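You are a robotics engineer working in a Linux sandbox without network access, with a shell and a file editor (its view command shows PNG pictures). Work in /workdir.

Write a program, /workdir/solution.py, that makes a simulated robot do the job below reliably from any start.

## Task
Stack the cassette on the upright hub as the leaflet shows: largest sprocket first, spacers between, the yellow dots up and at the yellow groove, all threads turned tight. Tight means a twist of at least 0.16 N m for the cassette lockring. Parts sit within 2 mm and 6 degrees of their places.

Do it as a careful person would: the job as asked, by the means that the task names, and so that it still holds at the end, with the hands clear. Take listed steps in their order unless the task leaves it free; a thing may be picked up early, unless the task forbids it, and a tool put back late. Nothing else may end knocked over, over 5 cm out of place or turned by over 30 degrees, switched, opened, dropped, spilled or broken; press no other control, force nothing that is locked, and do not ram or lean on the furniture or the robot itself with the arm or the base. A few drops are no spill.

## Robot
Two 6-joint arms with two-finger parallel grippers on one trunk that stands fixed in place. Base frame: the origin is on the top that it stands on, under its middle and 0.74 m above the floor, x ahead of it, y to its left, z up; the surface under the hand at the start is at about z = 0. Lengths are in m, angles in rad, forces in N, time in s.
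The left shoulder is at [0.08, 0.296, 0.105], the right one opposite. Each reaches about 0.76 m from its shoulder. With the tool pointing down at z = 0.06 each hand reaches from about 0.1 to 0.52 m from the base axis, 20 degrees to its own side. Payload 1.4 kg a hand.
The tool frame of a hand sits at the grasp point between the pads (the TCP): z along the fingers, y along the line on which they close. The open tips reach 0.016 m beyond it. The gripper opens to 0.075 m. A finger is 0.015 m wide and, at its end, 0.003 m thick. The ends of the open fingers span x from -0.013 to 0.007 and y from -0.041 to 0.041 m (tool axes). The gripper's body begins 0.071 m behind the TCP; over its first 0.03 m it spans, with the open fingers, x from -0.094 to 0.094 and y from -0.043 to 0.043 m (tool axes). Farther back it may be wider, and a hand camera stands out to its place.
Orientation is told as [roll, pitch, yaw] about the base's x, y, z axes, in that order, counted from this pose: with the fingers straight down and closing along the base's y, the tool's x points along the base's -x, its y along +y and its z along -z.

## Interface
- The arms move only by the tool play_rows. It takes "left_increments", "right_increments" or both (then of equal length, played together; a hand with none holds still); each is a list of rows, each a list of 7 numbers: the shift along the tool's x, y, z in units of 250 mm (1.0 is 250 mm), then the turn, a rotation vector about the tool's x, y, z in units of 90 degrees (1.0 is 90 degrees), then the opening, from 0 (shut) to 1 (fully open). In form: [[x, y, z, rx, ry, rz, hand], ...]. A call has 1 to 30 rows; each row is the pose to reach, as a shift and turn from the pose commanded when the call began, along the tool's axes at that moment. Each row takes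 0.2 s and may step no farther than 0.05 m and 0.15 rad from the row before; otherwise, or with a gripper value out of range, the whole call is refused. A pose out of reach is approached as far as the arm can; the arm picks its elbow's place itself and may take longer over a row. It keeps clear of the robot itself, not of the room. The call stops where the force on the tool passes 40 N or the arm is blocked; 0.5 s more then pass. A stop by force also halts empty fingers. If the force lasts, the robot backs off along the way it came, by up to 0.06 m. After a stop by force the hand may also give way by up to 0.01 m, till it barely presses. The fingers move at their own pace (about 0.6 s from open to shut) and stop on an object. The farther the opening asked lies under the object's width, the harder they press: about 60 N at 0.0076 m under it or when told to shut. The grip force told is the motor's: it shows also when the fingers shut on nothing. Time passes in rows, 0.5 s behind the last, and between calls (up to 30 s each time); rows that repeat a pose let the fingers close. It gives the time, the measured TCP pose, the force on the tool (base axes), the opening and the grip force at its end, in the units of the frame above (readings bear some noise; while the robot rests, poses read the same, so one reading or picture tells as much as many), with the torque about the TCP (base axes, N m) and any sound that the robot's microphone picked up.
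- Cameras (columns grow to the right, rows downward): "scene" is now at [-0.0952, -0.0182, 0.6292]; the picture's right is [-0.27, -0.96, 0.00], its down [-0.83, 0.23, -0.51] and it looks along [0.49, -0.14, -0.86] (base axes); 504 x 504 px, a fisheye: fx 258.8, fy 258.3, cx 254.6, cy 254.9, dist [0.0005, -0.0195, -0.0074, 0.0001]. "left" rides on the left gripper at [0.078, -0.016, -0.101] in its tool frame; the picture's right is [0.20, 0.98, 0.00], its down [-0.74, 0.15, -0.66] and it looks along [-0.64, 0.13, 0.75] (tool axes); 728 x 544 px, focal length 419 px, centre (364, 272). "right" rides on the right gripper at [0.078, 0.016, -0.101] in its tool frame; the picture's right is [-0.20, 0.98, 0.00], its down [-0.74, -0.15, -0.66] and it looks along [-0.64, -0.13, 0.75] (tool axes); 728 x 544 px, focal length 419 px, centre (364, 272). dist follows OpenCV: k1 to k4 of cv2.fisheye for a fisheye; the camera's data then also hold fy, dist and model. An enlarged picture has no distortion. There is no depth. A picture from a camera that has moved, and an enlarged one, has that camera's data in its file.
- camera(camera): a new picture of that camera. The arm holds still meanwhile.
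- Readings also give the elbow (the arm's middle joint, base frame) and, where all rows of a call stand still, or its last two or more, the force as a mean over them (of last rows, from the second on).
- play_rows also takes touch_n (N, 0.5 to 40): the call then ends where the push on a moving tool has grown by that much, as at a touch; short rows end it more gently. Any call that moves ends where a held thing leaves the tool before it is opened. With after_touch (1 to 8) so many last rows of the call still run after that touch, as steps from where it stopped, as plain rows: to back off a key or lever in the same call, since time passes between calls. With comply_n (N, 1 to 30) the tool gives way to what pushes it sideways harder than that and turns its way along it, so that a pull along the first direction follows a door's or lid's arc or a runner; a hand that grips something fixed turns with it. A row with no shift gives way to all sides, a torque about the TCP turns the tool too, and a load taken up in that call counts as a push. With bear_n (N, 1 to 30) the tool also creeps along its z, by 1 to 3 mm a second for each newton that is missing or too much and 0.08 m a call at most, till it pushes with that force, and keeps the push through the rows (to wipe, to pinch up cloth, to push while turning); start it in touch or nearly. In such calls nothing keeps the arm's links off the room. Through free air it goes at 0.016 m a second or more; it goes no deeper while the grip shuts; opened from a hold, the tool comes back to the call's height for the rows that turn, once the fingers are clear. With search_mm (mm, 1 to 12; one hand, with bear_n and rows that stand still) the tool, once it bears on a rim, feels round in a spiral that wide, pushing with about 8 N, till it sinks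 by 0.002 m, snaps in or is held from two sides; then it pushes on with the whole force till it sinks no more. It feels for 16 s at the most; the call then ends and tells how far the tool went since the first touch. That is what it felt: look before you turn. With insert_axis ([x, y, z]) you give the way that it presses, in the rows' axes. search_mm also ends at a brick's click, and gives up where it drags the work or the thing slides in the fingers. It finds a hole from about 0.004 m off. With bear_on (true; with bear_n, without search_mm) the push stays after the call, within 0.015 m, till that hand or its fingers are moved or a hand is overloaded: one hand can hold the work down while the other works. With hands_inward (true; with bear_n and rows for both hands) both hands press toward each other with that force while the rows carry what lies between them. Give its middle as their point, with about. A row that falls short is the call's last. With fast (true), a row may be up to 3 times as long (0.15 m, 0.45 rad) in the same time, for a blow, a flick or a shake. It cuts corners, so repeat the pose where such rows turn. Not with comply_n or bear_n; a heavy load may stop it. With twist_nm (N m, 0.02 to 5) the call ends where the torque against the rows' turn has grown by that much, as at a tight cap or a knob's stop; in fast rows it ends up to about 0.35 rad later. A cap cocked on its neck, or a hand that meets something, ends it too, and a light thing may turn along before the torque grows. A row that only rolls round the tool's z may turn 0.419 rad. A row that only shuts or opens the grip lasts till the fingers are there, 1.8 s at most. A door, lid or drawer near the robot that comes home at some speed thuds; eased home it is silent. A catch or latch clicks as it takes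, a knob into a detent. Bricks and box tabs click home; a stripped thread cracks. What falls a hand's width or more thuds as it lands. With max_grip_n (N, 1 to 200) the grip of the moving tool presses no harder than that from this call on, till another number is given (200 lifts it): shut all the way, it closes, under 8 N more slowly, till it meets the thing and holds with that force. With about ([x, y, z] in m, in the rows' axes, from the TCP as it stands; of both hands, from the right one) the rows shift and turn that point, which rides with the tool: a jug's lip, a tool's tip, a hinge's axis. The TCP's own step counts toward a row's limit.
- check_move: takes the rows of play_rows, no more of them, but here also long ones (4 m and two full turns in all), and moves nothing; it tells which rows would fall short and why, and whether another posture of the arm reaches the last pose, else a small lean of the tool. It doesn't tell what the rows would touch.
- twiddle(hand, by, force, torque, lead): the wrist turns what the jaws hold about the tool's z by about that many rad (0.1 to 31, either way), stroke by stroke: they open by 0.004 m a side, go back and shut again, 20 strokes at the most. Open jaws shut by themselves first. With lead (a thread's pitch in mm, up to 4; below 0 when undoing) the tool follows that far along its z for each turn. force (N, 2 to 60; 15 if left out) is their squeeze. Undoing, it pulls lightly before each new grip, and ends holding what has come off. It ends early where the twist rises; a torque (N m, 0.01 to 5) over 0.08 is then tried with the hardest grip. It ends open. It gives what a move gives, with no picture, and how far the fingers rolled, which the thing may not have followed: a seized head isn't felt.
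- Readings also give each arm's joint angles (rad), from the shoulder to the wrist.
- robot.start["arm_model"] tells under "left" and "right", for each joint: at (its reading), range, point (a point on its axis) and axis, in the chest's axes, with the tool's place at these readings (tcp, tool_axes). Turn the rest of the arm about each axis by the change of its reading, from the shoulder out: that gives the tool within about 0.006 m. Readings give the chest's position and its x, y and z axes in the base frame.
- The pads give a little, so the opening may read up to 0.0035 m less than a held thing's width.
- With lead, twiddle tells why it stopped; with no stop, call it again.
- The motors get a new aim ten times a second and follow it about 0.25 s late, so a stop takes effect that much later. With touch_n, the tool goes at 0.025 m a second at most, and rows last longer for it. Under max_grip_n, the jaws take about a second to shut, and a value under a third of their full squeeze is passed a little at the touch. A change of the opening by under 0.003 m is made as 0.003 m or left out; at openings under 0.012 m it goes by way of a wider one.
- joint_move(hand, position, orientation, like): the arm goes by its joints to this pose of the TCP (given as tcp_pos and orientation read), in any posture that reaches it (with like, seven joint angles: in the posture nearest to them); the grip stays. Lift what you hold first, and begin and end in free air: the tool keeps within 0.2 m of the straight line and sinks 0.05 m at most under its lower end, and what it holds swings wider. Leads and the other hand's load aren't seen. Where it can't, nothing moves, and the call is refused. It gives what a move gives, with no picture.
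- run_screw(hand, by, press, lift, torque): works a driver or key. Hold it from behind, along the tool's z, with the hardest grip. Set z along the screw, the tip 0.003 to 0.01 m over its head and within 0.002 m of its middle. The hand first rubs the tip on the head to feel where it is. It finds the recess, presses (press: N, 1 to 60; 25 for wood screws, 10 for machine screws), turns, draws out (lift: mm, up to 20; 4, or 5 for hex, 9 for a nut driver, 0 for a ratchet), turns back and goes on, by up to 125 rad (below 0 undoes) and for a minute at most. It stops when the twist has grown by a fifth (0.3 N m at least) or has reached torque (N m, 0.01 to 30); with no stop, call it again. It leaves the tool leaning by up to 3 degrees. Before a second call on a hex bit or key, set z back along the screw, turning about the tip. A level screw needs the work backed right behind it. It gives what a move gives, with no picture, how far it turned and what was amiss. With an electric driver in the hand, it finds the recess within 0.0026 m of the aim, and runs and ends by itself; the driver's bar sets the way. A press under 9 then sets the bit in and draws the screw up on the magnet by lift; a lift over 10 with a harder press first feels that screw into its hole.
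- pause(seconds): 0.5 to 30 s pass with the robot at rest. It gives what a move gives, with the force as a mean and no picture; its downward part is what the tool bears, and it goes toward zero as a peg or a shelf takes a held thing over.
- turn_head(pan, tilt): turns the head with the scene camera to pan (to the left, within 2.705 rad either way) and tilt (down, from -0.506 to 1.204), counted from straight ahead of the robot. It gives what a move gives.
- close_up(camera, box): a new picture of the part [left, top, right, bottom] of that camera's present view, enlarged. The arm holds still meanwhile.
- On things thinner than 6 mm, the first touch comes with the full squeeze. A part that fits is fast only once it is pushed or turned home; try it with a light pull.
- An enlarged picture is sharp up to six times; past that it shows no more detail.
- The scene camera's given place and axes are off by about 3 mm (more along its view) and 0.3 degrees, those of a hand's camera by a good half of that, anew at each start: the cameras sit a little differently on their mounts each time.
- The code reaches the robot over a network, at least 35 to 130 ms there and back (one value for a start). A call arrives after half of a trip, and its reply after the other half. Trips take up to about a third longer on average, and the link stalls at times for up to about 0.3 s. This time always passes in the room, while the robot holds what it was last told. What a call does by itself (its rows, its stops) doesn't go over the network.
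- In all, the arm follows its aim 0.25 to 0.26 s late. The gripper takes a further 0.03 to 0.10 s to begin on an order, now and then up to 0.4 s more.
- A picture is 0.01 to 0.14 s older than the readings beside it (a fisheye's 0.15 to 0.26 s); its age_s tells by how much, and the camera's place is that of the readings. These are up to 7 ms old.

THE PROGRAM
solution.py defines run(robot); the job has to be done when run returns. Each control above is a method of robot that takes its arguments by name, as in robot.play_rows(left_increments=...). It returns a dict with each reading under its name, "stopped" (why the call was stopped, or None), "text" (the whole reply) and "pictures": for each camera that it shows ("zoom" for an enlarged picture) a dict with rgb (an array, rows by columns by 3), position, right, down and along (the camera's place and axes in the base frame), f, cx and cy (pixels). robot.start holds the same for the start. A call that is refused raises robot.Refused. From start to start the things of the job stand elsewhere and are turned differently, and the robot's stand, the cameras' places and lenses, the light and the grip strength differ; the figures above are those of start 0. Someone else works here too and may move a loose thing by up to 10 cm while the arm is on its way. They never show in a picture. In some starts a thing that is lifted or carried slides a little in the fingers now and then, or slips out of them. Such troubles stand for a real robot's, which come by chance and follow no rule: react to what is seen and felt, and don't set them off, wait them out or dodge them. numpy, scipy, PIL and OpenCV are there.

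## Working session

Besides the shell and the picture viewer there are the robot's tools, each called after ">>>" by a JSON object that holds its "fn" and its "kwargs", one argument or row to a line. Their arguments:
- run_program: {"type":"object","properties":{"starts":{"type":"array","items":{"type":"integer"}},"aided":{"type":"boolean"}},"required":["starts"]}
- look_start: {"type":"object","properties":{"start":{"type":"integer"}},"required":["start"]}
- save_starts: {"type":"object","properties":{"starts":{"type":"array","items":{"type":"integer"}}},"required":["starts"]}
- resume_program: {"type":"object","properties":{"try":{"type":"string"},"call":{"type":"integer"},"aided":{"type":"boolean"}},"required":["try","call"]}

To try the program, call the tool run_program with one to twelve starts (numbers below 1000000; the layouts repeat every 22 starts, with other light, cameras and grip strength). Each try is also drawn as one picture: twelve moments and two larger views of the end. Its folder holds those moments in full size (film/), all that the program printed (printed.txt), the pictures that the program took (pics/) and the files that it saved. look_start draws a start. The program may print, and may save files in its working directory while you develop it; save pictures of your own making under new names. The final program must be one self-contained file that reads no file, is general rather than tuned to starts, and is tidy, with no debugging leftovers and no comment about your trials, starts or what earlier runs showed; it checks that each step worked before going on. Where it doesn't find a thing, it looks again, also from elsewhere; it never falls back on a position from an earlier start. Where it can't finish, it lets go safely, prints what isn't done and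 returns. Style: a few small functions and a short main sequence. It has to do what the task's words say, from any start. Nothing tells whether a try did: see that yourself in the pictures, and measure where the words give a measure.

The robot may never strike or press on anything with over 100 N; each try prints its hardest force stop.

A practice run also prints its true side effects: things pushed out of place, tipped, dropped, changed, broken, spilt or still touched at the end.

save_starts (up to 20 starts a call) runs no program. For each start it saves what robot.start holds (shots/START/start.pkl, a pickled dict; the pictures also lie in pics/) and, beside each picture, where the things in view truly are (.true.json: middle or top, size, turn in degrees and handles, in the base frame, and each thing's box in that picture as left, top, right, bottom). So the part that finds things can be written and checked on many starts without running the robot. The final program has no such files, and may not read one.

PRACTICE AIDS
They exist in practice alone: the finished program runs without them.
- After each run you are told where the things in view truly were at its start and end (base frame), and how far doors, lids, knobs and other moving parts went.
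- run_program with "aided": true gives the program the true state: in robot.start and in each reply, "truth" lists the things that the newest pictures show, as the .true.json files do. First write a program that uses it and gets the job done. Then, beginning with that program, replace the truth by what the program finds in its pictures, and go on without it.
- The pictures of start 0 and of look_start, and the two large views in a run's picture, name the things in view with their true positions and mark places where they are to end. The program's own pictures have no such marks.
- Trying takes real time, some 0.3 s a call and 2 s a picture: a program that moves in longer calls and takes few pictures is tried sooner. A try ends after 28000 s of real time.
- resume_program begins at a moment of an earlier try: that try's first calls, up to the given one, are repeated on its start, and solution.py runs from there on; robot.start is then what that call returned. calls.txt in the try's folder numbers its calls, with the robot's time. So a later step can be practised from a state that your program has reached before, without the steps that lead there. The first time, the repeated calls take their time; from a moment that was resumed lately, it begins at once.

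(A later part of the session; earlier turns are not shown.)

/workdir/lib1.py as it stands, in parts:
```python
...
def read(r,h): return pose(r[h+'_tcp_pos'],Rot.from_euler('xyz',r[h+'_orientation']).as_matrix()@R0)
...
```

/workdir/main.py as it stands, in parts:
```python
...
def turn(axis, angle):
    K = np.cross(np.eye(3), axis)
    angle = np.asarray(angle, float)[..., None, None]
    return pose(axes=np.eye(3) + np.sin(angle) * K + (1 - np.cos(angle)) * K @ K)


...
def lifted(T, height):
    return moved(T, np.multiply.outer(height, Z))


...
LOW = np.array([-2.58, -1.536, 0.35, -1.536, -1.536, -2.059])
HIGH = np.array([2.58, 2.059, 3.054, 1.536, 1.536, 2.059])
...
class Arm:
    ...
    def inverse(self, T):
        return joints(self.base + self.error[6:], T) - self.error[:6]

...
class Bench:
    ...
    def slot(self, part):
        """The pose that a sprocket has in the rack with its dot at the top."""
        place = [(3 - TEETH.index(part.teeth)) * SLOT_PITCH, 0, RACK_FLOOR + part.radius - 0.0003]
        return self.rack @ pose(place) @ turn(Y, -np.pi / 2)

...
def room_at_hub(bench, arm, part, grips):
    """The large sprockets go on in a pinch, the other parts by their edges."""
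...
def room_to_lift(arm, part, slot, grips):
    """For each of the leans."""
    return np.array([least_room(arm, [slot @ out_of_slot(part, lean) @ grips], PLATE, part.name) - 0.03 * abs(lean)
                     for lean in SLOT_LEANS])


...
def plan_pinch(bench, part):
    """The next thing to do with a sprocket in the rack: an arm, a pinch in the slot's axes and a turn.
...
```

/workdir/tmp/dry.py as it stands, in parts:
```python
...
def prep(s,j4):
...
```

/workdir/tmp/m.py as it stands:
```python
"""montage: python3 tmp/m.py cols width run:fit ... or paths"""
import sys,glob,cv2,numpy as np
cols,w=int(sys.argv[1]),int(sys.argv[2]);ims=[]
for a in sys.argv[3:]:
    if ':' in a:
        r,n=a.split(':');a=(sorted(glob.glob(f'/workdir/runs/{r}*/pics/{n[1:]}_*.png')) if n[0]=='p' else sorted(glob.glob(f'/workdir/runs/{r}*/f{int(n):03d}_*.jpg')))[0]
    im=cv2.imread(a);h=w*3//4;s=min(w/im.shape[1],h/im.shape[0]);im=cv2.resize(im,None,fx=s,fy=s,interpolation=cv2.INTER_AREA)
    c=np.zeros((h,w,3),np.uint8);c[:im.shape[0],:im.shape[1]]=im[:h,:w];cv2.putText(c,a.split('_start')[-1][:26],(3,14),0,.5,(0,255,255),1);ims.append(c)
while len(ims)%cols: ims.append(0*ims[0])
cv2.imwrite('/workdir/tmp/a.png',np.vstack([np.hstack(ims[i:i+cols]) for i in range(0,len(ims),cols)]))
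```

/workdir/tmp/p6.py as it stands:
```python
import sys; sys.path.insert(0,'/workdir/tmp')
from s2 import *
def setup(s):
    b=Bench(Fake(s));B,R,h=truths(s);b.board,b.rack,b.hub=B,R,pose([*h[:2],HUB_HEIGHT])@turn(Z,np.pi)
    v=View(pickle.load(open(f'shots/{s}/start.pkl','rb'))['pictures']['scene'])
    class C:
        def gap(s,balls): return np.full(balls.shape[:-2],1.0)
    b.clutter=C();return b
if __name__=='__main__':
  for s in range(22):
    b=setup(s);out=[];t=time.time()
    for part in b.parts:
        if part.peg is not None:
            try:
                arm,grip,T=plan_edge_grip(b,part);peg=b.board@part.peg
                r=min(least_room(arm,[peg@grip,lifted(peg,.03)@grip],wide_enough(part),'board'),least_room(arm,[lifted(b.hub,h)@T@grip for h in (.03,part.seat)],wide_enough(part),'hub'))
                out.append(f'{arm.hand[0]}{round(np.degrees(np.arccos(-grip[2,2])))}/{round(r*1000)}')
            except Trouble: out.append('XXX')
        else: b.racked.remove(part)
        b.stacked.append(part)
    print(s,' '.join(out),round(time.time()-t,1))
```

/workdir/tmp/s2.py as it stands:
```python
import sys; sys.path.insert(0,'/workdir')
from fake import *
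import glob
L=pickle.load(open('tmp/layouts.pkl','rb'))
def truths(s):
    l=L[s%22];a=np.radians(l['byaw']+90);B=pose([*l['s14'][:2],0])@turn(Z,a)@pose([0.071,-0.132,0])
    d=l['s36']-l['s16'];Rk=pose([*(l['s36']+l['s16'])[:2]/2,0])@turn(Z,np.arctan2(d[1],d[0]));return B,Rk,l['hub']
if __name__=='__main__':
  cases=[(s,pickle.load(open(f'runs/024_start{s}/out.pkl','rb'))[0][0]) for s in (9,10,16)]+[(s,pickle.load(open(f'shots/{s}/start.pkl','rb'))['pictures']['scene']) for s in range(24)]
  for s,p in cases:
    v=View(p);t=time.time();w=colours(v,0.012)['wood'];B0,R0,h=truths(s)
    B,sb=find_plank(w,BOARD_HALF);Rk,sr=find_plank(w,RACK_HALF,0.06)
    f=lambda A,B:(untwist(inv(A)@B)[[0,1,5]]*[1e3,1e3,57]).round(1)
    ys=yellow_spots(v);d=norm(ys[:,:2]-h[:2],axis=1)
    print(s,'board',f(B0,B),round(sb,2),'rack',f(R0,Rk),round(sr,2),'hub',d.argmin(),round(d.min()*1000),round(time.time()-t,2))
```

```bash
cd /workdir && for s in 301 311 302 310; do echo == $s; cut -c1-230 runs/062_start$s/log.txt | tail -n +12 | head -42; done
```

```text
== 301
[26 66s 84r] error left [-0.28  0.3   0.16  1.47 -0.67 -2.93] [ 5.4   4.81 -2.46]
[26 66s 84r] CHECKPOINT 0 call 26
[26 66s 85r] plan 36 left from 90 tip 15 side -1 turn -85 rolled 0.0 0.8
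[28 73s 94r] f011 spot_racked share 0.87 off [-2.5 -0.8 -8.7] [-1.2  1.8  0.4] at [349.1 155.4  83.9]
[28 73s 94r] plan 36 left from 85 tip 10 side -1 turn -80 rolled 0.5 0.5
[33 84s 109r] pinch left P [343.1 182.  145.5] lag [-0.   0.4  0.1] [ 0.1  0.  -0.1] F [-0.5, -1.4, 0.6] w 0.8 58.1
[34 85s 111r] pinch_racked left P [338.9 181.2 146. ] lag [-0.2  0.5  0.5] [ 0.1  0.2 -0.2] F [1.1, 0.6, 0.0] w 0.8 58.3
[37 91s 127r] roll_in_slot left P [372.   74.1 133.5] lag [-1.6  1.   1.2] [-0.3  0.1 -0.3] F [-3.6, 3.1, -2.1] w 19.9 0.0
[37 91s 128r] plan 36 left from 65 tip 35 side -1 turn -50 rolled -79.5 0.8
[39 97s 140r] f012 spot_racked share 0.85 off [-2.3  1.1  1.6] [-0.4 -0.   1.4] at [346.8 157.2  84.6]
[39 97s 141r] plan 36 left from 70 tip 25 side -1 turn -52 rolled -78.2 0.3
[43 106s 151r] pinch left P [334.7 196.1 144.6] lag [0.  0.1 0. ] [-0. -0.  0.] F [-0.1, 0.7, 0.6] w 1.3 57.7
[44 107s 153r] pinch_racked left P [334.2 195.6 144.7] lag [ 0.5 -0.2  0.1] [ 0.   0.2 -0. ] F [1.5, 1.5, 0.3] w 1.3 57.7
[47 113s 165r] roll_in_slot left P [356.7 122.9 181.4] lag [-0.7  0.4  0.4] [-0.3  0.  -0.3] F [-1.7, 0.0, -1.6] w 20.2 0.1
[47 113s 165r] plan 36 right from -50 tip -20 side 1 turn 0 rolled -130.0 0.4
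[51 129s 181r] f013 spot_racked share 0.2 off [  8.1 -20.1  13.8] [ 0.8  3.8 10.7] at [331.6 159.5  64. ]
[51 129s 181r]   ?? trouble ('the 36 tooth sprocket is not seen in the rack',) ['spot_racked', 'fetch_racked', 'fetch', 'stack']
[60 148s 198r] TROUBLE SystemError()
[60 148s 198r] CHECKPOINT end call 60
== 311
[26 67s 85r] error left [-0.29  0.43  0.05  1.05 -1.83 -0.76] [11.49  5.09 -1.01]
[26 67s 85r] CHECKPOINT 0 call 26
[26 67s 86r] plan 36 left from 50 tip -25 side -1 turn -45 rolled 0.0 0.8
[28 71s 95r] f011 spot_racked share 0.84 off [-2.3 -2.2 -3.5] [-0.4  1.7  0.5] at [372.5 131.2  84.1]
[28 71s 96r] plan 36 left from 50 tip -25 side -1 turn -45 rolled 0.5 0.7
[33 81s 107r] pinch left P [370.3 119.6 149.2] lag [-0.2  1.3  0.1] [0.  0.1 0.1] F [1.8, -0.6, 0.0] w 1.1 51.4
[34 82s 109r] pinch_racked left P [366.3 121.1 149.3] lag [ 0.6  0.  -0. ] [-0.1 -0.2 -0.1] F [1.3, -0.2, 1.9] w 1.1 52.5
[37 87s 118r] roll_in_slot left P [341.6  51.  133.5] lag [-2.1 -0.4  1.7] [-0.3  0.1 -0.2] F [-1.8, 2.0, -1.0] w 20.0 0.1
[37 87s 119r] plan 36 left from 55 tip -20 side 1 turn -65 rolled -44.5 0.5
[39 93s 131r] f012 spot_racked share 0.82 off [-0.4  1.5  1.4] [ 0.7 -0.7  0.1] at [371.6 132.9  84.9]
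[39 93s 131r] plan 36 left from 55 tip -20 side 1 turn -65 rolled -44.4 0.4
[44 100s 139r] pinch left P [366.5 125.5 151.5] lag [-0.3 -0.4 -0. ] [ 0.1  0.2 -0.1] F [-1.9, -0.9, -0.5] w 1.1 51.6
[45 101s 141r] pinch_racked left P [367.4 126.1 151.7] lag [0.2 0.8 0.2] [0.1 0.  0. ] F [-4.0, -1.4, -0.7] w 1.1 52.5
[48 108s 153r] roll_in_slot left P [338.8  35.9 111. ] lag [-0.1  0.4  1.5] [-0.1 -0.1 -0. ] F [-1.0, 1.1, -1.4] w 20.0 0.0
[48 108s 154r] plan 36 right from -35 tip -5 side 1 turn 0 rolled -109.4 0.3
[53 125s 169r] f013 spot_racked share 0.15 off [18.6 -1.3  3.3] [-0.5 -3.3 21.1] at [363.4 117.5  77.5]
[53 125s 169r]   ?? trouble ('the 36 tooth sprocket is not seen in the rack',) ['spot_racked', 'fetch_racked', 'fetch', 'stack']
[62 145s 183r] TROUBLE SystemError()
[62 145s 183r] CHECKPOINT end call 62
== 302
[25 66s 82r] error left [-0.73  0.24 -0.04 -3.01  0.84  4.3 ] [-5.3  -9.94 -4.79]
[25 66s 82r] CHECKPOINT 0 call 25
[25 66s 82r] plan 36 right from -5 tip 85 side 1 turn 0 rolled 0.0 0.2
[30 85s 97r] f011 spot_racked share 0.78 off [-3.2  6.1  1.4] [ 0.4  1.  -1.9] at [ 382.  -171.3   83.3]
[30 85s 98r] plan 36 right from -5 tip 85 side 1 turn 0 rolled -1.9 0.2
[35 94s 108r] pinch right P [ 368.1 -114.4  105.7] lag [-0.2 -0.5  0.3] [-0.   0.1  0. ] F [0.1, -0.3, 0.3] w 1.2 50.0
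[36 94s 109r] pinch_racked right P [ 366.1 -114.2  106.1] lag [0.5 0.7 0.4] [0.1 0.4 0.1] F [1.9, 0.3, 0.7] w 1.2 50.3
[38 97s 114r] lift_from_slot right P [ 365.8 -113.9  127. ] lag [ 0.1  1.4 -1.5] [ 0.4  0.6 -0.1] F [-0.7, -0.2, -2.2] w 1.2 49.5
[43 116s 140r] f012 find_hub_again share 0.71 off [ 0.4 -1.  -3. ] [ 0.1 -0.3  0.2] at [ 266.4 -438.5  159. ]
[45 118s 143r] f013 seen_pinch share 0.51 off [-4.2 -4.8  3.5] [ 0.2  1.6 -3.4] at [ 271.4 -435.1  188.8]
[46 118s 145r] f014 seen_pinch share 0.65 off [-6.1 -3.5  0.6] [ 0.2  1.5 -5. ] at [ 273.3 -436.3  186. ]
[46 118s 145r] grip change [-6.9 -1.7 -0.2] [ 0.2  1.6 -4.2]
[47 121s 147r]   !! ['right hand out of reach, approached as far as the arm can: row 2 (row 2: joint 5 at its end (1 is at the shoulder); short by 0.004 m and 0.035 rad)']
[48 122s 148r]   ?? trouble ('the right arm was held up',) ['follow', 'move', 'lower', 'slip_on', 'put_on_pinched']
[55 145s 176r] f015 find_hub_again share 0.63 off [ 1.4 -2.5 -5.1] [ 0.3 -0.5  0.3] at [ 265.5 -437.   156.9]
[57 146s 180r] f016 seen_pinch share 0.34 off [ 7.3 -3.2  2.2] [ 0.1 -0.1  0.9] at [ 260.2 -435.7  182.2]
[58 146s 182r] f017 seen_pinch share 0.63 off [ 6.9 -2.8  1.8] [-0.1 -0.5 -0.7] at [ 260.6 -436.1  181.9]
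[58 146s 182r] grip change [ 6.6 -1.7  1. ] [-0.1 -0.5 -0.7]
[63 156s 191r]   wiggle 1 part [ 0.7 -0.8 -1.8] [ 0.4  0.2 -0.1] aim [1.1 0.1 0.6] [ 0.  0. -0.] F [-0.4, 1.1, -0.8] w 1.1
[64 158s 193r]   wiggle 1 part [ 1.3 -0.3 -2.6] [0.1 0.2 0. ] aim [ 1.1  0.1 -4.2] [ 0.  0. -0.] F [1.3, 1.6, 1.0] w 1.1
[65 163s 198r]   wiggle 2 part [ 1.6 -1.8 -2.6] [-0.2  0.3  0.2] aim [ 1.1  0.1 -5. ] [ 0.  0. -0.] F [-2.1, 1.0, 3.0] w 1.1
[66 170s 206r]   wiggle 3 part [ 0.8  1.9 -0.9] [ 0.1  0.2 -0.1] aim [ 1.1  0.1 -5. ] [ 0.  0. -0.] F [-0.3, -0.5, 3.3] w 1.1
[68 179s 217r]   wiggle 4 part [ 0.2 -0.4 -2.4] [-0.2 -0.2 -0.5] aim [ 0.2 -1.8 -1.3] [ 0.  0. -0.] F [-0.3, -1.3, -1.1] w 1.1
[68 179s 217r] slip_on -> -2.4 depth -31.8
[70 180s 220r] f018 seen_pinch share 0.55 off [-2.  -6.1  3.1] [0.2 0.6 1.4] at [ 268.7 -432.6  165.7]
[71 180s 222r] f019 seen_pinch share 0.68 off [-2.6 -5.3  1.7] [ 0.   0.4 -0.3] at [ 269.3 -433.5  164.3]
[71 180s 222r] grip change [-3.4 -4.   2. ] [0.1 0.5 0.5]
[77 190s 231r]   wiggle 1 part [ 1.1 -0.3 -0.1] [-0.8  0.7  0.4] aim [ 0.9  0.4 -2.1] [-0.7  0.5  0.1] F [0.1, 0.6, -0.1] w 1.1
[78 193s 233r]   wiggle 1 part [-0.5 -0.3 -0.4] [-1.8  0.6  0.2] aim [-0.3  0.6 -3.1] [-0.7  0.5  0.1] F [0.2, 3.1, 3.5] w 1.1
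[79 198s 238r]   wiggle 2 part [-0.3 -0.3 -0.1] [-2.1  0.6  0.4] aim [ 0.3  1.  -3.4] [-0.7  0.5  0.1] F [-0.6, 0.1, 1.7] w 1.1
[80 204s 245r]   wiggle 3 part [ 1.  -1.5  0.4] [-1.8  0.7  0.6] aim [ 0.5  1.2 -3.2] [-0.7  0.5  0.1] F [-0.6, -0.3, 1.4] w 1.1
[82 214s 255r]   wiggle 4 part [-1.2  3.1  0.6] [-1.9  0.4 -0. ] aim [-0.5  2.7 -2.6] [-0.7  0.5  0.1] F [0.3, 1.4, 3.7] w 1.1
[82 214s 255r] slip_on -> 0.6 depth -31.8
[84 215s 258r] f020 seen_pinch share 0.59 off [ 2.  -4.   1.5] [-0.6  0.   0.7] at [ 266.2 -439.1  164.2]
[85 215s 261r] f021 seen_pinch share 0.67 off [ 1.8 -3.3  0.1] [-0.8 -0.1 -0.9] at [ 266.3 -439.7  162.8]
[85 215s 261r] grip change [ 1.5 -3.2  1.9] [-0.7 -0.1 -0.1]
[91 225s 268r]   wiggle 1 part [ 0.1 -1.4  1.7] [-1.6  0.4  0.4] aim [-0.2  0.5 -2.4] [-0.3  0.1  0. ] F [0.0, -0.6, 1.8] w 1.1
[92 230s 274r]   wiggle 2 part [-0.   0.3  1.8] [-1.8  0.4  0.2] aim [-0.2  1.9 -1.7] [-0.3  0.1  0. ] F [0.4, 1.4, 2.9] w 1.1
[93 236s 280r]   wiggle 3 part [-0.2 -0.8  1.1] [-1.5  0.2  0.3] aim [-0.2  1.6 -1.6] [-0.3  0.1  0. ] F [0.3, 2.7, 1.6] w 1.1
[94 239s 284r]   !! ['right hand out of reach, approached as far as the arm can: row 11 (row 11: joint 5 at its end (1 is at the shoulder); short by 0.003 m and 0.035 rad)']
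[94 239s 284r]   ?? trouble ('the right arm was held up',) ['follow', 'wiggle', 'slip_on', 'put_on_pinched']
[94 239s 284r] TROUBLE Trouble('the right arm was held up')
== 310
[26 70s 81r] error left [-0.51  0.3   0.09  0.18  2.06  0.13] [-8.33  0.38 -0.75]
[26 70s 81r] CHECKPOINT 0 call 26
[26 70s 81r] plan 36 left from 35 tip 125 side 1 turn -45 rolled 0.0 0.3
[28 75s 93r] f011 spot_racked share 0.84 off [-2.1  5.3 -1.3] [-0.2  1.1 -0.1] at [436.7 135.1  84.3]
[28 75s 94r] plan 36 left from 35 tip 125 side 1 turn -50 rolled -0.1 0.6
[33 84s 107r] pinch left P [451.3 191.9  62.8] lag [-0.2  0.4  0. ] [ 0.2 -0.1 -0.1] F [-1.9, 0.3, -0.4] w 1.2 52.8
[34 85s 109r] pinch_racked left P [449.7 191.6  62.7] lag [-0.  -0.9 -0.1] [-0.1  0.3  0.2] F [3.0, -0.2, 1.1] w 1.2 53.8
[37 90s 122r] roll_in_slot left P [456.5 216.9 124.8] lag [-1.4 -1.7  0.5] [-0.5 -0.  -0.1] F [-5.4, 0.4, -2.1] w 20.2 0.1
[37 90s 123r] plan 36 right from -35 tip -65 side 1 turn 0 rolled -50.0 0.3
[41 106s 139r] f012 spot_racked share 0.8 off [ 4.1  0.1 -0.8] [ 0.7 -1.1  3.1] at [436.5 132.   87.1]
[41 106s 139r] plan 36 right from -35 tip -50 side 1 turn 0 rolled -46.9 0.3
[48 116s 150r] pinch right P [417.6  79.4 138.8] lag [-0.2 -0.4  0.2] [0. 0. 0.] F [-1.4, -1.1, -0.9] w 1.0 53.1
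[49 117s 153r] pinch_racked right P [419.5  77.7 139. ] lag [ 0.1 -1.1  0.2] [-0.4 -0.1 -0.1] F [-2.0, -2.0, -1.6] w 1.0 52.9
[53 122s 163r] lift_from_slot right P [403.7  82.  159.6] lag [  3.4  -8.1 -10.1] [-1.5  1.7 -2.9] F [-1.2, -1.7, -4.3] w 0.9 53.0
[56 135s 181r] f013 find_hub_again share 0.49 off [-0.4 -0.4 -1. ] [ 0.  -0.1  0.6] at [303.3  14.3 160.9]
[58 137s 185r] f014 seen_pinch share 0.69 off [ -6.4 -13.5  -2.9] [ 0.8  0.  -3. ] at [308.1  29.  180.4]
[59 137s 187r] f015 seen_pinch share 0.63 off [ -4.1 -14.4   0.5] [1.1 0.3 6.1] at [305.8  29.8 183.9]
[59 137s 187r] grip change [ -4.8 -13.4  -0.9] [0.9 0.1 6.5]
[64 146s 194r]   wiggle 1 part [-0.  -0.2 -5.1] [ 0.4  0.1 -0.3] aim [ 0.   0.  -1.4] [-1.1  0.1 -0.2] F [0.2, 1.8, -1.6] w 0.8
[65 148s 196r]   wiggle 1 part [ -0.8  -0.1 -12.5] [ 0.1  0.2 -0.3] aim [ 0.  -0.1 -9.4] [-1.1  0.1 -0.2] F [1.1, 0.1, 0.2] w 0.8
[66 151s 199r]   wiggle 1 part [  0.2  -0.9 -19.1] [ 0.2  0.3 -0. ] aim [ -0.   -0.2 -16.8] [-1.1  0.1 -0.2] F [0.5, 2.1, -0.6] w 0.8
[67 154s 202r]   wiggle 1 part [ -0.6  -0.3 -25.6] [-0.3  0.3 -0.2] aim [ -0.   -0.4 -23.5] [-1.1  0.1 -0.2] F [-0.8, -0.5, 0.2] w 0.8
[68 156s 204r]   wiggle 1 part [ -0.7  -0.3 -34.1] [ 0.6  0.1 -0.3] aim [ -0.   -0.5 -29.9] [-1.1  0.1 -0.2] F [-0.5, 2.4, -3.1] w 0.8
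[68 156s 204r] slip_on -> -34.1 depth -31.8
[74 177s 218r] f016 is_seated share 0.76 off [-1.4 -0.  -2.5] [-0.1 -0.1 -0.1] at [304.3  14.  122.6]
[74 177s 218r] STACKED the 36 tooth sprocket [-0.   0.1 -0.7] [-0.1 -0.1 -0.1]
```

```bash
cd /workdir && python3 tmp/m.py 2 700 062_start301:13 062_start311:13 062_start310:12 062_start310:14
```

```text
(no output)
```

View /workdir/tmp/a.png

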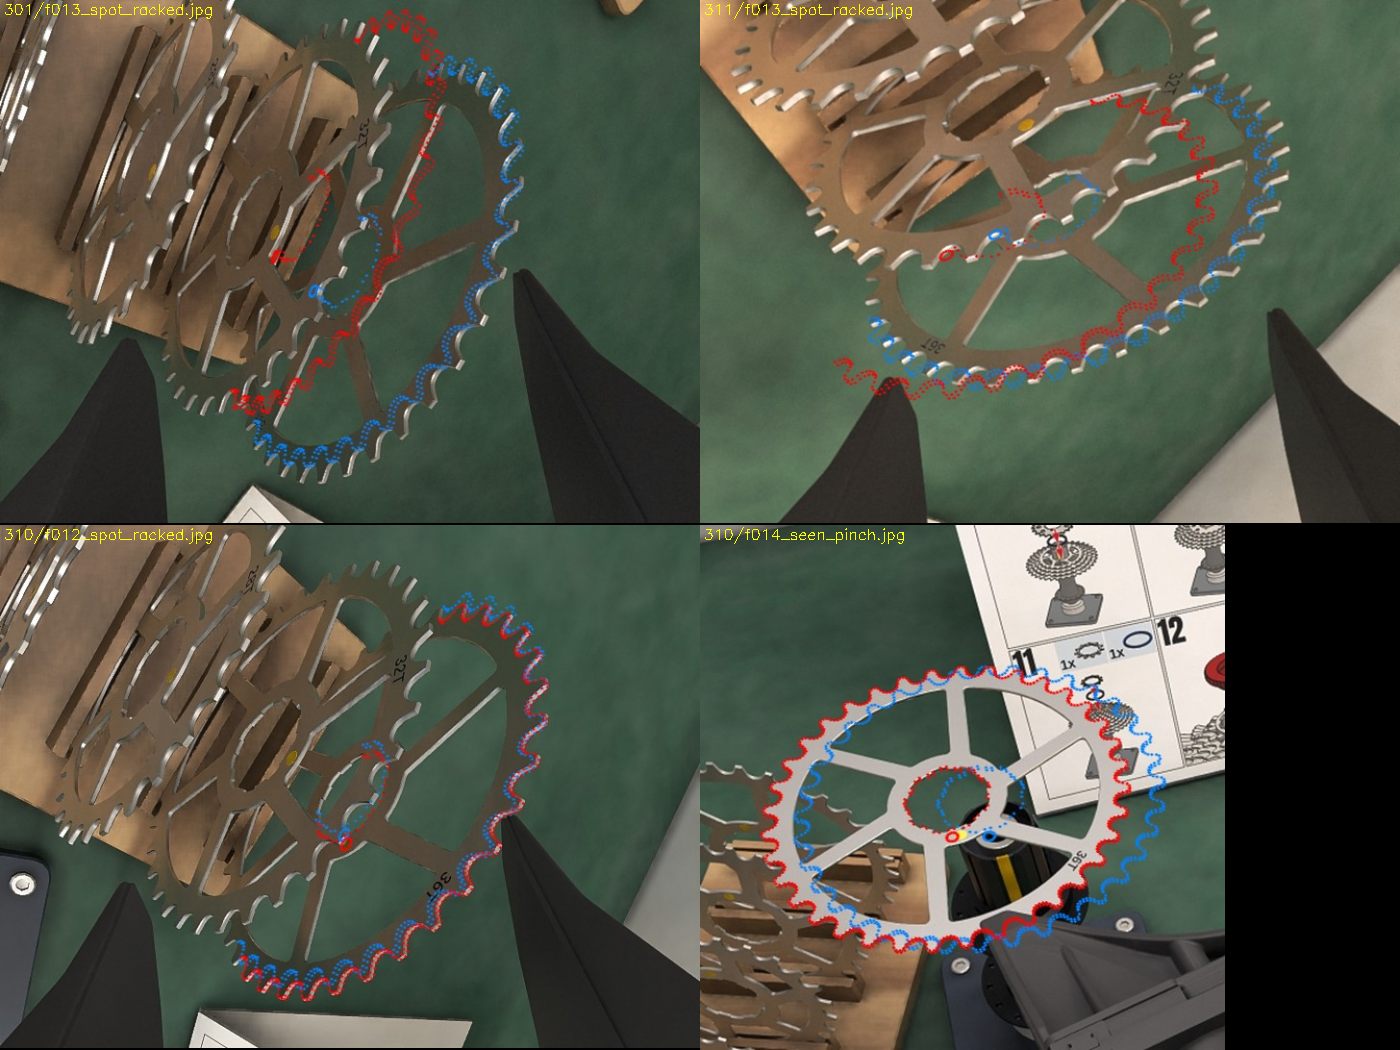

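```bash
cd /workdir && for r in runs/062_*; do echo -n "$(basename $r) "; grep -h "pinch_racked\|lift_from_slot\|grip change" $r/log.txt | grep -B1 -A1 lift_from_slot | python3 -c "
import sys,re
L=sys.stdin.read().strip().split('\n')
if len(L)>=3:
    v=[re.findall(r'\[([^\]]*)\]',l) for l in L]
    import numpy as np
    f=lambda s:np.array(s.replace(',',' ').split(),float)
    print('calls',int(v[1][0].split()[0])-int(v[0][0].split()[0]),'moved',(f(v[1][1])-f(v[0][1])).round(1),'lag',f(v[1][2]),f(v[1][3]),'F',f(v[1][4]),'chg',f(v[2][1]),f(v[2][2]))
else: print()
"; done; cat tmp/dry.py; cat tmp/ld.py; cat tmp/ck.py
```

```text
062_start300 calls 2 moved [-0.1  0.  19.8] lag [ 0.5  1.7 -4.9] [ 0.5  0.5 -0.1] F [ 0.1 -0.4 -1.2] chg [ 3.1 -2.4 -2. ] [ 0.7 -0.3  1.1]
062_start301 
062_start302 calls 2 moved [-0.3  0.3 20.9] lag [ 0.1  1.4 -1.5] [ 0.4  0.6 -0.1] F [-0.7 -0.2 -2.2] chg [-6.9 -1.7 -0.2] [ 0.2  1.6 -4.2]
062_start303 calls 2 moved [-0.5  1.7 20.4] lag [-1.7  1.7 -2.1] [0.1 0.6 0.3] F [-0.3 -0.4 -1.3] chg [-2.1 -2.8  0.4] [-0.3  1.4  0.8]
062_start304 calls 2 moved [-0.6  0.9 19.5] lag [-0.9  3.4 -2.8] [0.9 0.2 0.1] F [-1.9  1.4 -1.6] chg [-0.  -1.8 -1.5] [-0.2  0.1  1.2]
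062_start305 calls 1 moved [-0.8  0.3 20. ] lag [-0.6  0.2 -1. ] [ 0.1  0.3 -0. ] F [-1.1 -0.4 -1.6] chg [-0.7 -1.6 -0.7] [-0.2  0.4  1.9]
062_start306 calls 1 moved [-1.8  0.2 19.4] lag [-1.2 -0.2 -1.9] [-0.   0.6  0.1] F [-0.6  1.6 -1.8] chg [-3.3  2.8  0.3] [-0.8  0.8  0.5]
062_start307 calls 1 moved [-1.   0.6 19.2] lag [-0.3  0.9 -1.7] [ 0.1  0.5 -0.1] F [-2.2  0.3 -2.2] chg [-1.  -1.2 -0.7] [-0.5  0.4  0.8]
062_start308 calls 2 moved [-12.8  -0.6  18.1] lag [-0.9  0.8 -5.1] [0.6 0.8 0.2] F [ 1.1  0.2 -0.5] chg [ 1.1 -2.4 -0.8] [-0.2  1.   1.2]
062_start309 calls 1 moved [-0.7  1.  19.9] lag [-1.1  0.6 -1.5] [-0.1 -0.2 -0. ] F [-3.5 -4.4 -3.4] chg [ 0.6 -1.5  0.4] [ 0.   0.2 -1.3]
062_start310 calls 4 moved [-15.8   4.3  20.6] lag [  3.4  -8.1 -10.1] [-1.5  1.7 -2.9] F [-1.2 -1.7 -4.3] chg [ -4.8 -13.4  -0.9] [0.9 0.1 6.5]
062_start311 
"""dry run of the motion planning: python3 tmp/dry.py j4deg layouts..."""
import sys; sys.path.insert(0,'/workdir/tmp')
from p6 import *
import main,traceback,glob,os
class Dummy:
    def __init__(s,*a): s.place=pose([0,0,.6]);s.picture=None
    def find(s,mark,model,guess,*a,**k): return Fit(guess,0.9,np.eye(6)*1e8) 
    def at_height(s,T,h): return T
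    def fit(s,model,T,*a): return Fit(T,0.9,np.eye(6)*1e8)
def home(b):
    for a in b.arms: a.barred=[]
    for a in b.arms:
        a.part=None;a.told=links(a.base,np.array(PARKED[a.hand]))[-1];T=a.told@DOWN
        b.robot.r[a.hand+'_tcp_pos']=T[:3,3];b.robot.r[a.hand+'_orientation']=Rotation.from_matrix(T[:3,:3]).as_euler('xyz')
    for a in b.arms: a.reply=b.robot.r
def prep(s,j4):
    f=sorted(glob.glob(f'/workdir/runs/*_start{s}/ck_0.pkl'))
    b=setup(s);b.robot.r['text']=''
    if f:
        try: o=pickle.load(open(f[-1],'rb'))[2];b.clutter=o.clutter
        except Exception: pass
    for a in b.arms: a.error[3]=np.radians(j4)
    home(b)
    return b
if __name__=='__main__':
  j4=float(sys.argv[1]);out=[]
  main.Arm.look=lambda *a,**k:Dummy();main.Bench.look=lambda *a,**k:Dummy()
  main.seen_pinch=lambda arm,looks,*a:(out.append('H') if len(looks)==1 else 0,arm.hold)[1]
  main.is_seated=lambda b,p:True
  main.by_dot=lambda v,p,T,*a:T
  main.find_loose=lambda *a:None
  _ho=main.hand_over
  main.hand_over=lambda *a:(out.append('@'),_ho(*a))[1]
  main.feel_rim=lambda *a:0.0016
  main.retry=lambda n,step,rec:step()
  _roll=main.roll_in_slot
  def roll(arm,*a): out.append('~');return _roll(arm,*a)
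  main.roll_in_slot=roll
  _grip=main.Arm.grip
  def grip(self,opening,**k):
    _grip(self,opening,**k)
    if opening==0: self.reply[self.hand+'_gripper_width']=cur[0];self.opening=cur[0]
  main.Arm.grip=grip
  for nm in ('put_on_pinched','put_on_by_edge'):
    def w(f):
        def g(b,arm,*a): out.append(arm.hand[0]);return f(b,arm,*a)
        return g
    setattr(main,nm,w(getattr(main,nm)))
  def st(b,arm):
    main.line_up(b,arm);main.lower(arm,b.hub,0.008)
    span=free_turn(room_at_hub(b,arm,arm.part,turn(Z,-STROKE)@arm.hold))
    out.append(f'lock {arm.hand[0]} {np.degrees(span):.0f} lean{np.degrees(np.arccos(-arm.hold[2,2])):.0f}');main.stroke(b,arm)
  main.start_thread=st
  main.tighten=lambda b,arm:main.let_go(arm,0.023)
  for s in map(int,sys.argv[2:] or range(22)):
    t=time.time();del out[:]
    b=prep(s,j4)
    for part in b.parts:
        cur=[0.0012 if part.peg is None else 2*part.radius-0.001];out.append(' ')
        try: stack(b,part)
        except Trouble as e:
            out.append(f'[{part.name}: {e} @{[x.name for x in traceback.extract_tb(e.__traceback__)][2:]}]')
            if part in b.racked: b.racked.remove(part)
            if part not in b.stacked: b.stacked.append(part)
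            home(b)
    print(s,''.join(out),f'rows {b.robot.rows} {time.time()-t:.0f}s',flush=True)
import sys; sys.path.insert(0,'/workdir')
import pickle,glob,cv2,numpy as np
from main import *
import dev
View.fit=dev._fit;View.find=dev._find
from dev import overlay,mm
def ld(run,n):
    p,place,guess,fit=pickle.load(open(sorted(glob.glob(f'/workdir/runs/{run}*/f{n:03d}.pkl'))[0],'rb'))
    p['rgb']=cv2.imdecode(p['rgb'],1);return View(p,place),guess,fit
def rect(v,T,half=0.08,n=700,z=0):
    s=np.linspace(-half,half,n);g=np.stack(np.meshgrid(-s,-s,z,indexing='ij'),-1)[:,:,0]
    px=v.pixels(apply(T,g)).astype(np.float32)
    return cv2.remap(v.picture['rgb'][...,::-1].copy(),px[...,0],px[...,1],cv2.INTER_CUBIC)
import sys; sys.path.insert(0,'/workdir');sys.path.insert(0,'/workdir/tmp')
from ld import *
import dev,time
dev.note=lambda *a:None
def ck(run,name='end'): return dev.restore(None,run,name)[0]
def why(arm,q,width=None,near=()):
    plate=Solid(pose(arm.base*(1,1,0)),[.034,.093,.049]);q=np.array([q]);width=width or max(arm.width,arm.opening)
    upper,fore,camera,grip=arm.balls(q,width,arm.error);hand,fingers=grip[:,:-14],grip[:,-14:]
    load=carried(arm.forward(q)@inv(arm.hold),arm.part.balls() if arm.part and not near else np.zeros((0,4)))
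    parts=dict(upper=upper,fore=fore,cam=camera,hand=hand,fing=fingers);out={'play':0.005+0.15*np.minimum(q-LOW,HIGH-q).min()}
    if load.shape[1]: parts['load']=load
    other=arm.other.body()
    for k,b in parts.items():
        for n,s in arm.obstacles():
            if not (k=='fing' and n in near): out[f'{k}/{n}']=min(out.get(f'{k}/{n}',9),s.gap(b)[0])
        if not near: out[k+'/other']=gap_between(b,other)[0]-0.015
    upper,fore,camera,grip=arm.balls(q,width,0*arm.error);parts.update(upper=upper,fore=fore,cam=camera,hand=grip[:,:-14],fing=grip[:,-14:])
    for k,b in parts.items():
        if k in('hand','fing','load'): out[k+'/foot']=plate.gap(b)[0]-.011;out[k+'/upper']=gap_between(b,upper)[0]-.011
        out[k+'/pole']=TRUNK.gap(b)[0]
    out['cam/foot']=plate.gap(camera)[0]-.002;out['cam/upper']=gap_between(camera,upper)[0]-.002
    return round(float(arm.room(q,width,near)[0])*1000,1),[(k,round(float(v)*1000,1)) for k,v in sorted(out.items(),key=lambda kv:kv[1])[:4]]
```

```bash
cd /workdir && cat tmp/p6.py | head -40; cat > tmp/j5.py <<'E'
import sys; sys.path.insert(0,'/workdir/tmp')
from dry import *
from multiprocessing import Pool
def job(a):
    s,lim,j4=a
    main.HIGH[4]=lim;main.LOW[4]=-lim
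    b=prep(s,j4);o=[]
    for part in b.parts:
        if part.peg is None and part.teeth>=24:
            n=0
            try:
                for _ in range(6):
                    arm,grip,ang=plan_pinch(b,part)
                    if not ang: break
                    part.rolled+=ang;n+=1
                hold=turn(Z,-part.rolled)@grip
                q=arm.inverse(lifted(b.hub,np.array([0.04,part.seat]))@hold);qs=arm.inverse(b.slot(part)@grip)
                rl=room_to_lift(arm,part,b.slot(part),grip)
                o.append(f'{arm.hand[0]}{n} {np.degrees(abs(q[:,4]).max()):.0f}/{np.degrees(abs(qs[4])):.0f} h{1000*room_at_hub(b,arm,part,hold):.0f} l{1000*rl.max():.0f}{"*" if rl.argmax() else ""}')
            except Trouble as e: o.append('X')
        if part in b.racked: b.racked.remove(part)
        b.stacked.append(part)
    return s,o
if __name__=='__main__':
    with Pool(4) as p:
        R=[p.map(job,[(s,float(l),0) for s in range(22)]) for l in sys.argv[1:]]
    for rs in zip(*R): print(rs[0],' || '.join(' | '.join(r[1]) for r in rs))
E
nproc; OMP_NUM_THREADS=1 python3 tmp/j5.py 1.536 1.40
```

```text
import sys; sys.path.insert(0,'/workdir/tmp')
from s2 import *
def setup(s):
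    b=Bench(Fake(s));B,R,h=truths(s);b.board,b.rack,b.hub=B,R,pose([*h[:2],HUB_HEIGHT])@turn(Z,np.pi)
    v=View(pickle.load(open(f'shots/{s}/start.pkl','rb'))['pictures']['scene'])
    class C:
        def gap(s,balls): return np.full(balls.shape[:-2],1.0)
    b.clutter=C();return b
if __name__=='__main__':
  for s in range(22):
    b=setup(s);out=[];t=time.time()
    for part in b.parts:
        if part.peg is not None:
            try:
                arm,grip,T=plan_edge_grip(b,part);peg=b.board@part.peg
                r=min(least_room(arm,[peg@grip,lifted(peg,.03)@grip],wide_enough(part),'board'),least_room(arm,[lifted(b.hub,h)@T@grip for h in (.03,part.seat)],wide_enough(part),'hub'))
                out.append(f'{arm.hand[0]}{round(np.degrees(np.arccos(-grip[2,2])))}/{round(r*1000)}')
            except Trouble: out.append('XXX')
        else: b.racked.remove(part)
        b.stacked.append(part)
    print(s,' '.join(out),round(time.time()-t,1))
2
(0, ['l0 79/0 h20 l16*', 'l0 81/0 h17 l19', 'l0 74/5 h16 l19', 'l0 74/10 h16 l20']) l0 79/0 h20 l16* | l0 81/0 h17 l19 | l0 74/5 h16 l19 | l0 74/10 h16 l20 || l0 75/5 h16 l16* | l0 72/10 h17 l16* | l0 67/10 h15 l16* | l0 67/15 h16 l19
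(1, ['r1 77/10 h19 l20', 'r1 72/3 h17 l20', 'l0 78/2 h11 l13*', 'l1 2/3 h15 l20']) r1 77/10 h19 l20 | r1 72/3 h17 l20 | l0 78/2 h11 l13* | l1 2/3 h15 l20 || r1 73/10 h18 l20 | r1 72/3 h15 l20 | l2 47/4 h15 l20 | l1 2/3 h15 l20
(2, ['r1 76/17 h16 l16*', 'l0 78/5 h17 l18', 'l0 70/10 h16 l17', 'l0 76/5 h16 l20']) r1 76/17 h16 l16* | l0 78/5 h17 l18 | l0 70/10 h16 l17 | l0 76/5 h16 l20 || r1 68/15 h18 l16* | l0 73/10 h16 l16* | l0 70/10 h16 l17 | l0 73/10 h13 l20
(3, ['l0 78/9 h14 l14', 'l1 57/5 h20 l20', 'l1 77/0 h17 l20', 'l0 75/12 h16 l19']) l0 78/9 h14 l14 | l1 57/5 h20 l20 | l1 77/0 h17 l20 | l0 75/12 h16 l19 || l1 50/10 h18 l19 | l1 57/5 h20 l20 | l1 58/0 h17 l20 | l0 68/16 h15 l16*
(4, ['r4 77/9 h14 l20', 'l1 80/30 h20 l20', 'l1 77/15 h17 l20', 'l0 81/5 h15 l19']) r4 77/9 h14 l20 | l1 80/30 h20 l20 | l1 77/15 h17 l20 | l0 81/5 h15 l19 || l5 26/10 h20 l16* | l1 69/30 h20 l20 | l1 72/15 h17 l20 | l1 72/0 h16 l20
(5, ['l1 68/15 h20 l20', 'l1 60/7 h20 l20', 'l0 78/3 h15 l20', 'l0 78/2 h15 l20']) l1 68/15 h20 l20 | l1 60/7 h20 l20 | l0 78/3 h15 l20 | l0 78/2 h15 l20 || l1 68/15 h20 l20 | l1 60/7 h20 l20 | l1 67/3 h17 l20 | l0 74/2 h14 l20
(6, ['l1 77/0 h20 l20', 'l1 68/7 h19 l20', 'l0 76/3 h15 l18', 'l0 79/2 h15 l20']) l1 77/0 h20 l20 | l1 68/7 h19 l20 | l0 76/3 h15 l18 | l0 79/2 h15 l20 || l1 71/5 h20 l20 | l1 68/7 h19 l20 | l0 72/6 h15 l16 | l0 72/5 h15 l19
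(7, ['l1 44/15 h20 l20', 'l1 57/10 h20 l20', 'l1 62/6 h17 l20', 'l1 61/2 h16 l20']) l1 44/15 h20 l20 | l1 57/10 h20 l20 | l1 62/6 h17 l20 | l1 61/2 h16 l20 || l1 44/15 h20 l20 | l1 57/10 h20 l20 | l1 62/6 h17 l20 | l1 61/2 h16 l20
(8, ['l1 73/14 h20 l20', 'l1 62/6 h20 l20', 'l0 78/3 h15 l19', 'l0 78/2 h15 l18']) l1 73/14 h20 l20 | l1 62/6 h20 l20 | l0 78/3 h15 l19 | l0 78/2 h15 l18 || l1 68/14 h20 l20 | l1 62/6 h20 l20 | l1 67/3 h17 l20 | l1 65/0 h16 l20
(9, ['l0 38/35 h9 l16*', 'l0 46/30 h10 l16*', 'l0 61/20 h14 l17', 'l0 76/5 h16 l20']) l0 38/35 h9 l16* | l0 46/30 h10 l16* | l0 61/20 h14 l17 | l0 76/5 h16 l20 || l0 38/35 h9 l16* | l0 46/30 h10 l16* | l0 61/20 h14 l17 | l0 67/15 h15 l20
(10, ['l1 58/6 h13 l19', 'l1 63/5 h14 l20', 'l1 62/2 h17 l20', 'l0 83/0 h13 l20']) l1 58/6 h13 l19 | l1 63/5 h14 l20 | l1 62/2 h17 l20 | l0 83/0 h13 l20 || l1 58/6 h13 l19 | l1 63/5 h14 l20 | l1 62/2 h17 l20 | l1 61/0 h16 l20
(11, ['l0 84/5 h15 l20', 'l1 57/0 h20 l20', 'l1 77/0 h17 l20', 'l1 75/3 h16 l20']) l0 84/5 h15 l20 | l1 57/0 h20 l20 | l1 77/0 h17 l20 | l1 75/3 h16 l20 || l1 50/5 h18 l20 | l1 57/0 h20 l20 | l1 63/0 h17 l20 | l1 68/3 h16 l20
(12, ['l0 75/10 h20 l16*', 'l0 81/5 h18 l20', 'l0 78/4 h16 l20', 'l0 72/8 h16 l20']) l0 75/10 h20 l16* | l0 81/5 h18 l20 | l0 78/4 h16 l20 | l0 72/8 h16 l20 || l0 69/15 h20 l18 | l1 62/10 h20 l20 | l0 72/9 h15 l20 | l0 71/8 h15 l20
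(13, ['r1 81/15 h12 l20', 'l0 77/5 h15 l16*', 'l0 80/5 h16 l16*', 'l0 72/9 h16 l20']) r1 81/15 h12 l20 | l0 77/5 h15 l16* | l0 80/5 h16 l16* | l0 72/9 h16 l20 || r1 71/12 h15 l13* | l0 73/10 h15 l16* | l0 66/15 h15 l16* | l0 71/9 h15 l20
(14, ['l1 62/23 h20 l20', 'l0 81/5 h18 l17', 'l0 72/7 h15 l16*', 'l0 79/3 h15 l20']) l1 62/23 h20 l20 | l0 81/5 h18 l17 | l0 72/7 h15 l16* | l0 79/3 h15 l20 || l1 62/23 h20 l20 | l1 62/8 h20 l20 | l0 72/7 h15 l16* | l0 72/6 h15 l18
(15, ['r1 76/47 h15 l11', 'r2 73/33 h20 l20', 'r1 76/11 h16 l16*', 'l1 68/2 h13 l20']) r1 76/47 h15 l11 | r2 73/33 h20 l20 | r1 76/11 h16 l16* | l1 68/2 h13 l20 || r1 71/40 h13 l20 | r1 69/16 h17 l16* | l1 58/38 h14 l20 | l1 68/2 h13 l20
(16, ['r0 83/5 h17 l20', 'r0 82/5 h15 l20', 'r0 82/9 h12 l20', 'r0 81/9 h10 l20']) r0 83/5 h17 l20 | r0 82/5 h15 l20 | r0 82/9 h12 l20 | r0 81/9 h10 l20 || r0 76/14 h11 l20 | r0 75/14 h9 l20 | r0 75/14 h6 l20 | l2 33/6 h11 l20
(17, ['l1 73/19 h20 l20', 'l1 73/13 h20 l20', 'l0 76/4 h16 l16*', 'l0 76/3 h16 l18']) l1 73/19 h20 l20 | l1 73/13 h20 l20 | l0 76/4 h16 l16* | l0 76/3 h16 l18 || l1 68/19 h19 l20 | l1 67/14 h20 l20 | l0 69/7 h15 l16* | l0 68/6 h15 l16*
(18, ['l1 78/35 h13 l20', 'r0 76/0 h15 l15', 'l1 62/14 h17 l20', 'l1 61/6 h16 l17']) l1 78/35 h13 l20 | r0 76/0 h15 l15 | l1 62/14 h17 l20 | l1 61/6 h16 l17 || l2 58/25 h13 l16* | l1 63/19 h17 l19 | l1 62/14 h17 l20 | l1 61/6 h16 l17
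(19, ['l1 68/39 h20 l20', 'l0 81/5 h18 l16*', 'l0 81/5 h15 l20', 'l0 79/4 h15 l19']) l1 68/39 h20 l20 | l0 81/5 h18 l16* | l0 81/5 h15 l20 | l0 79/4 h15 l19 || l1 68/39 h20 l20 | l1 67/18 h20 l20 | l0 72/8 h15 l16* | l0 72/7 h15 l18
(20, ['l1 75/25 h20 l20', 'l1 73/14 h20 l20', 'l0 76/4 h16 l20', 'l0 76/4 h16 l20']) l1 75/25 h20 l20 | l1 73/14 h20 l20 | l0 76/4 h16 l20 | l0 76/4 h16 l20 || l1 67/15 h19 l20 | l1 66/9 h20 l20 | l0 70/8 h16 l16* | l0 69/7 h16 l18
(21, ['l1 62/15 h20 l20', 'l1 60/10 h20 l20', 'l0 78/3 h15 l16*', 'l0 78/2 h15 l16*']) l1 62/15 h20 l20 | l1 60/10 h20 l20 | l0 78/3 h15 l16* | l0 78/2 h15 l16* || l1 62/15 h20 l20 | l1 60/10 h20 l20 | l1 67/3 h17 l18 | l1 66/0 h16 l17
```

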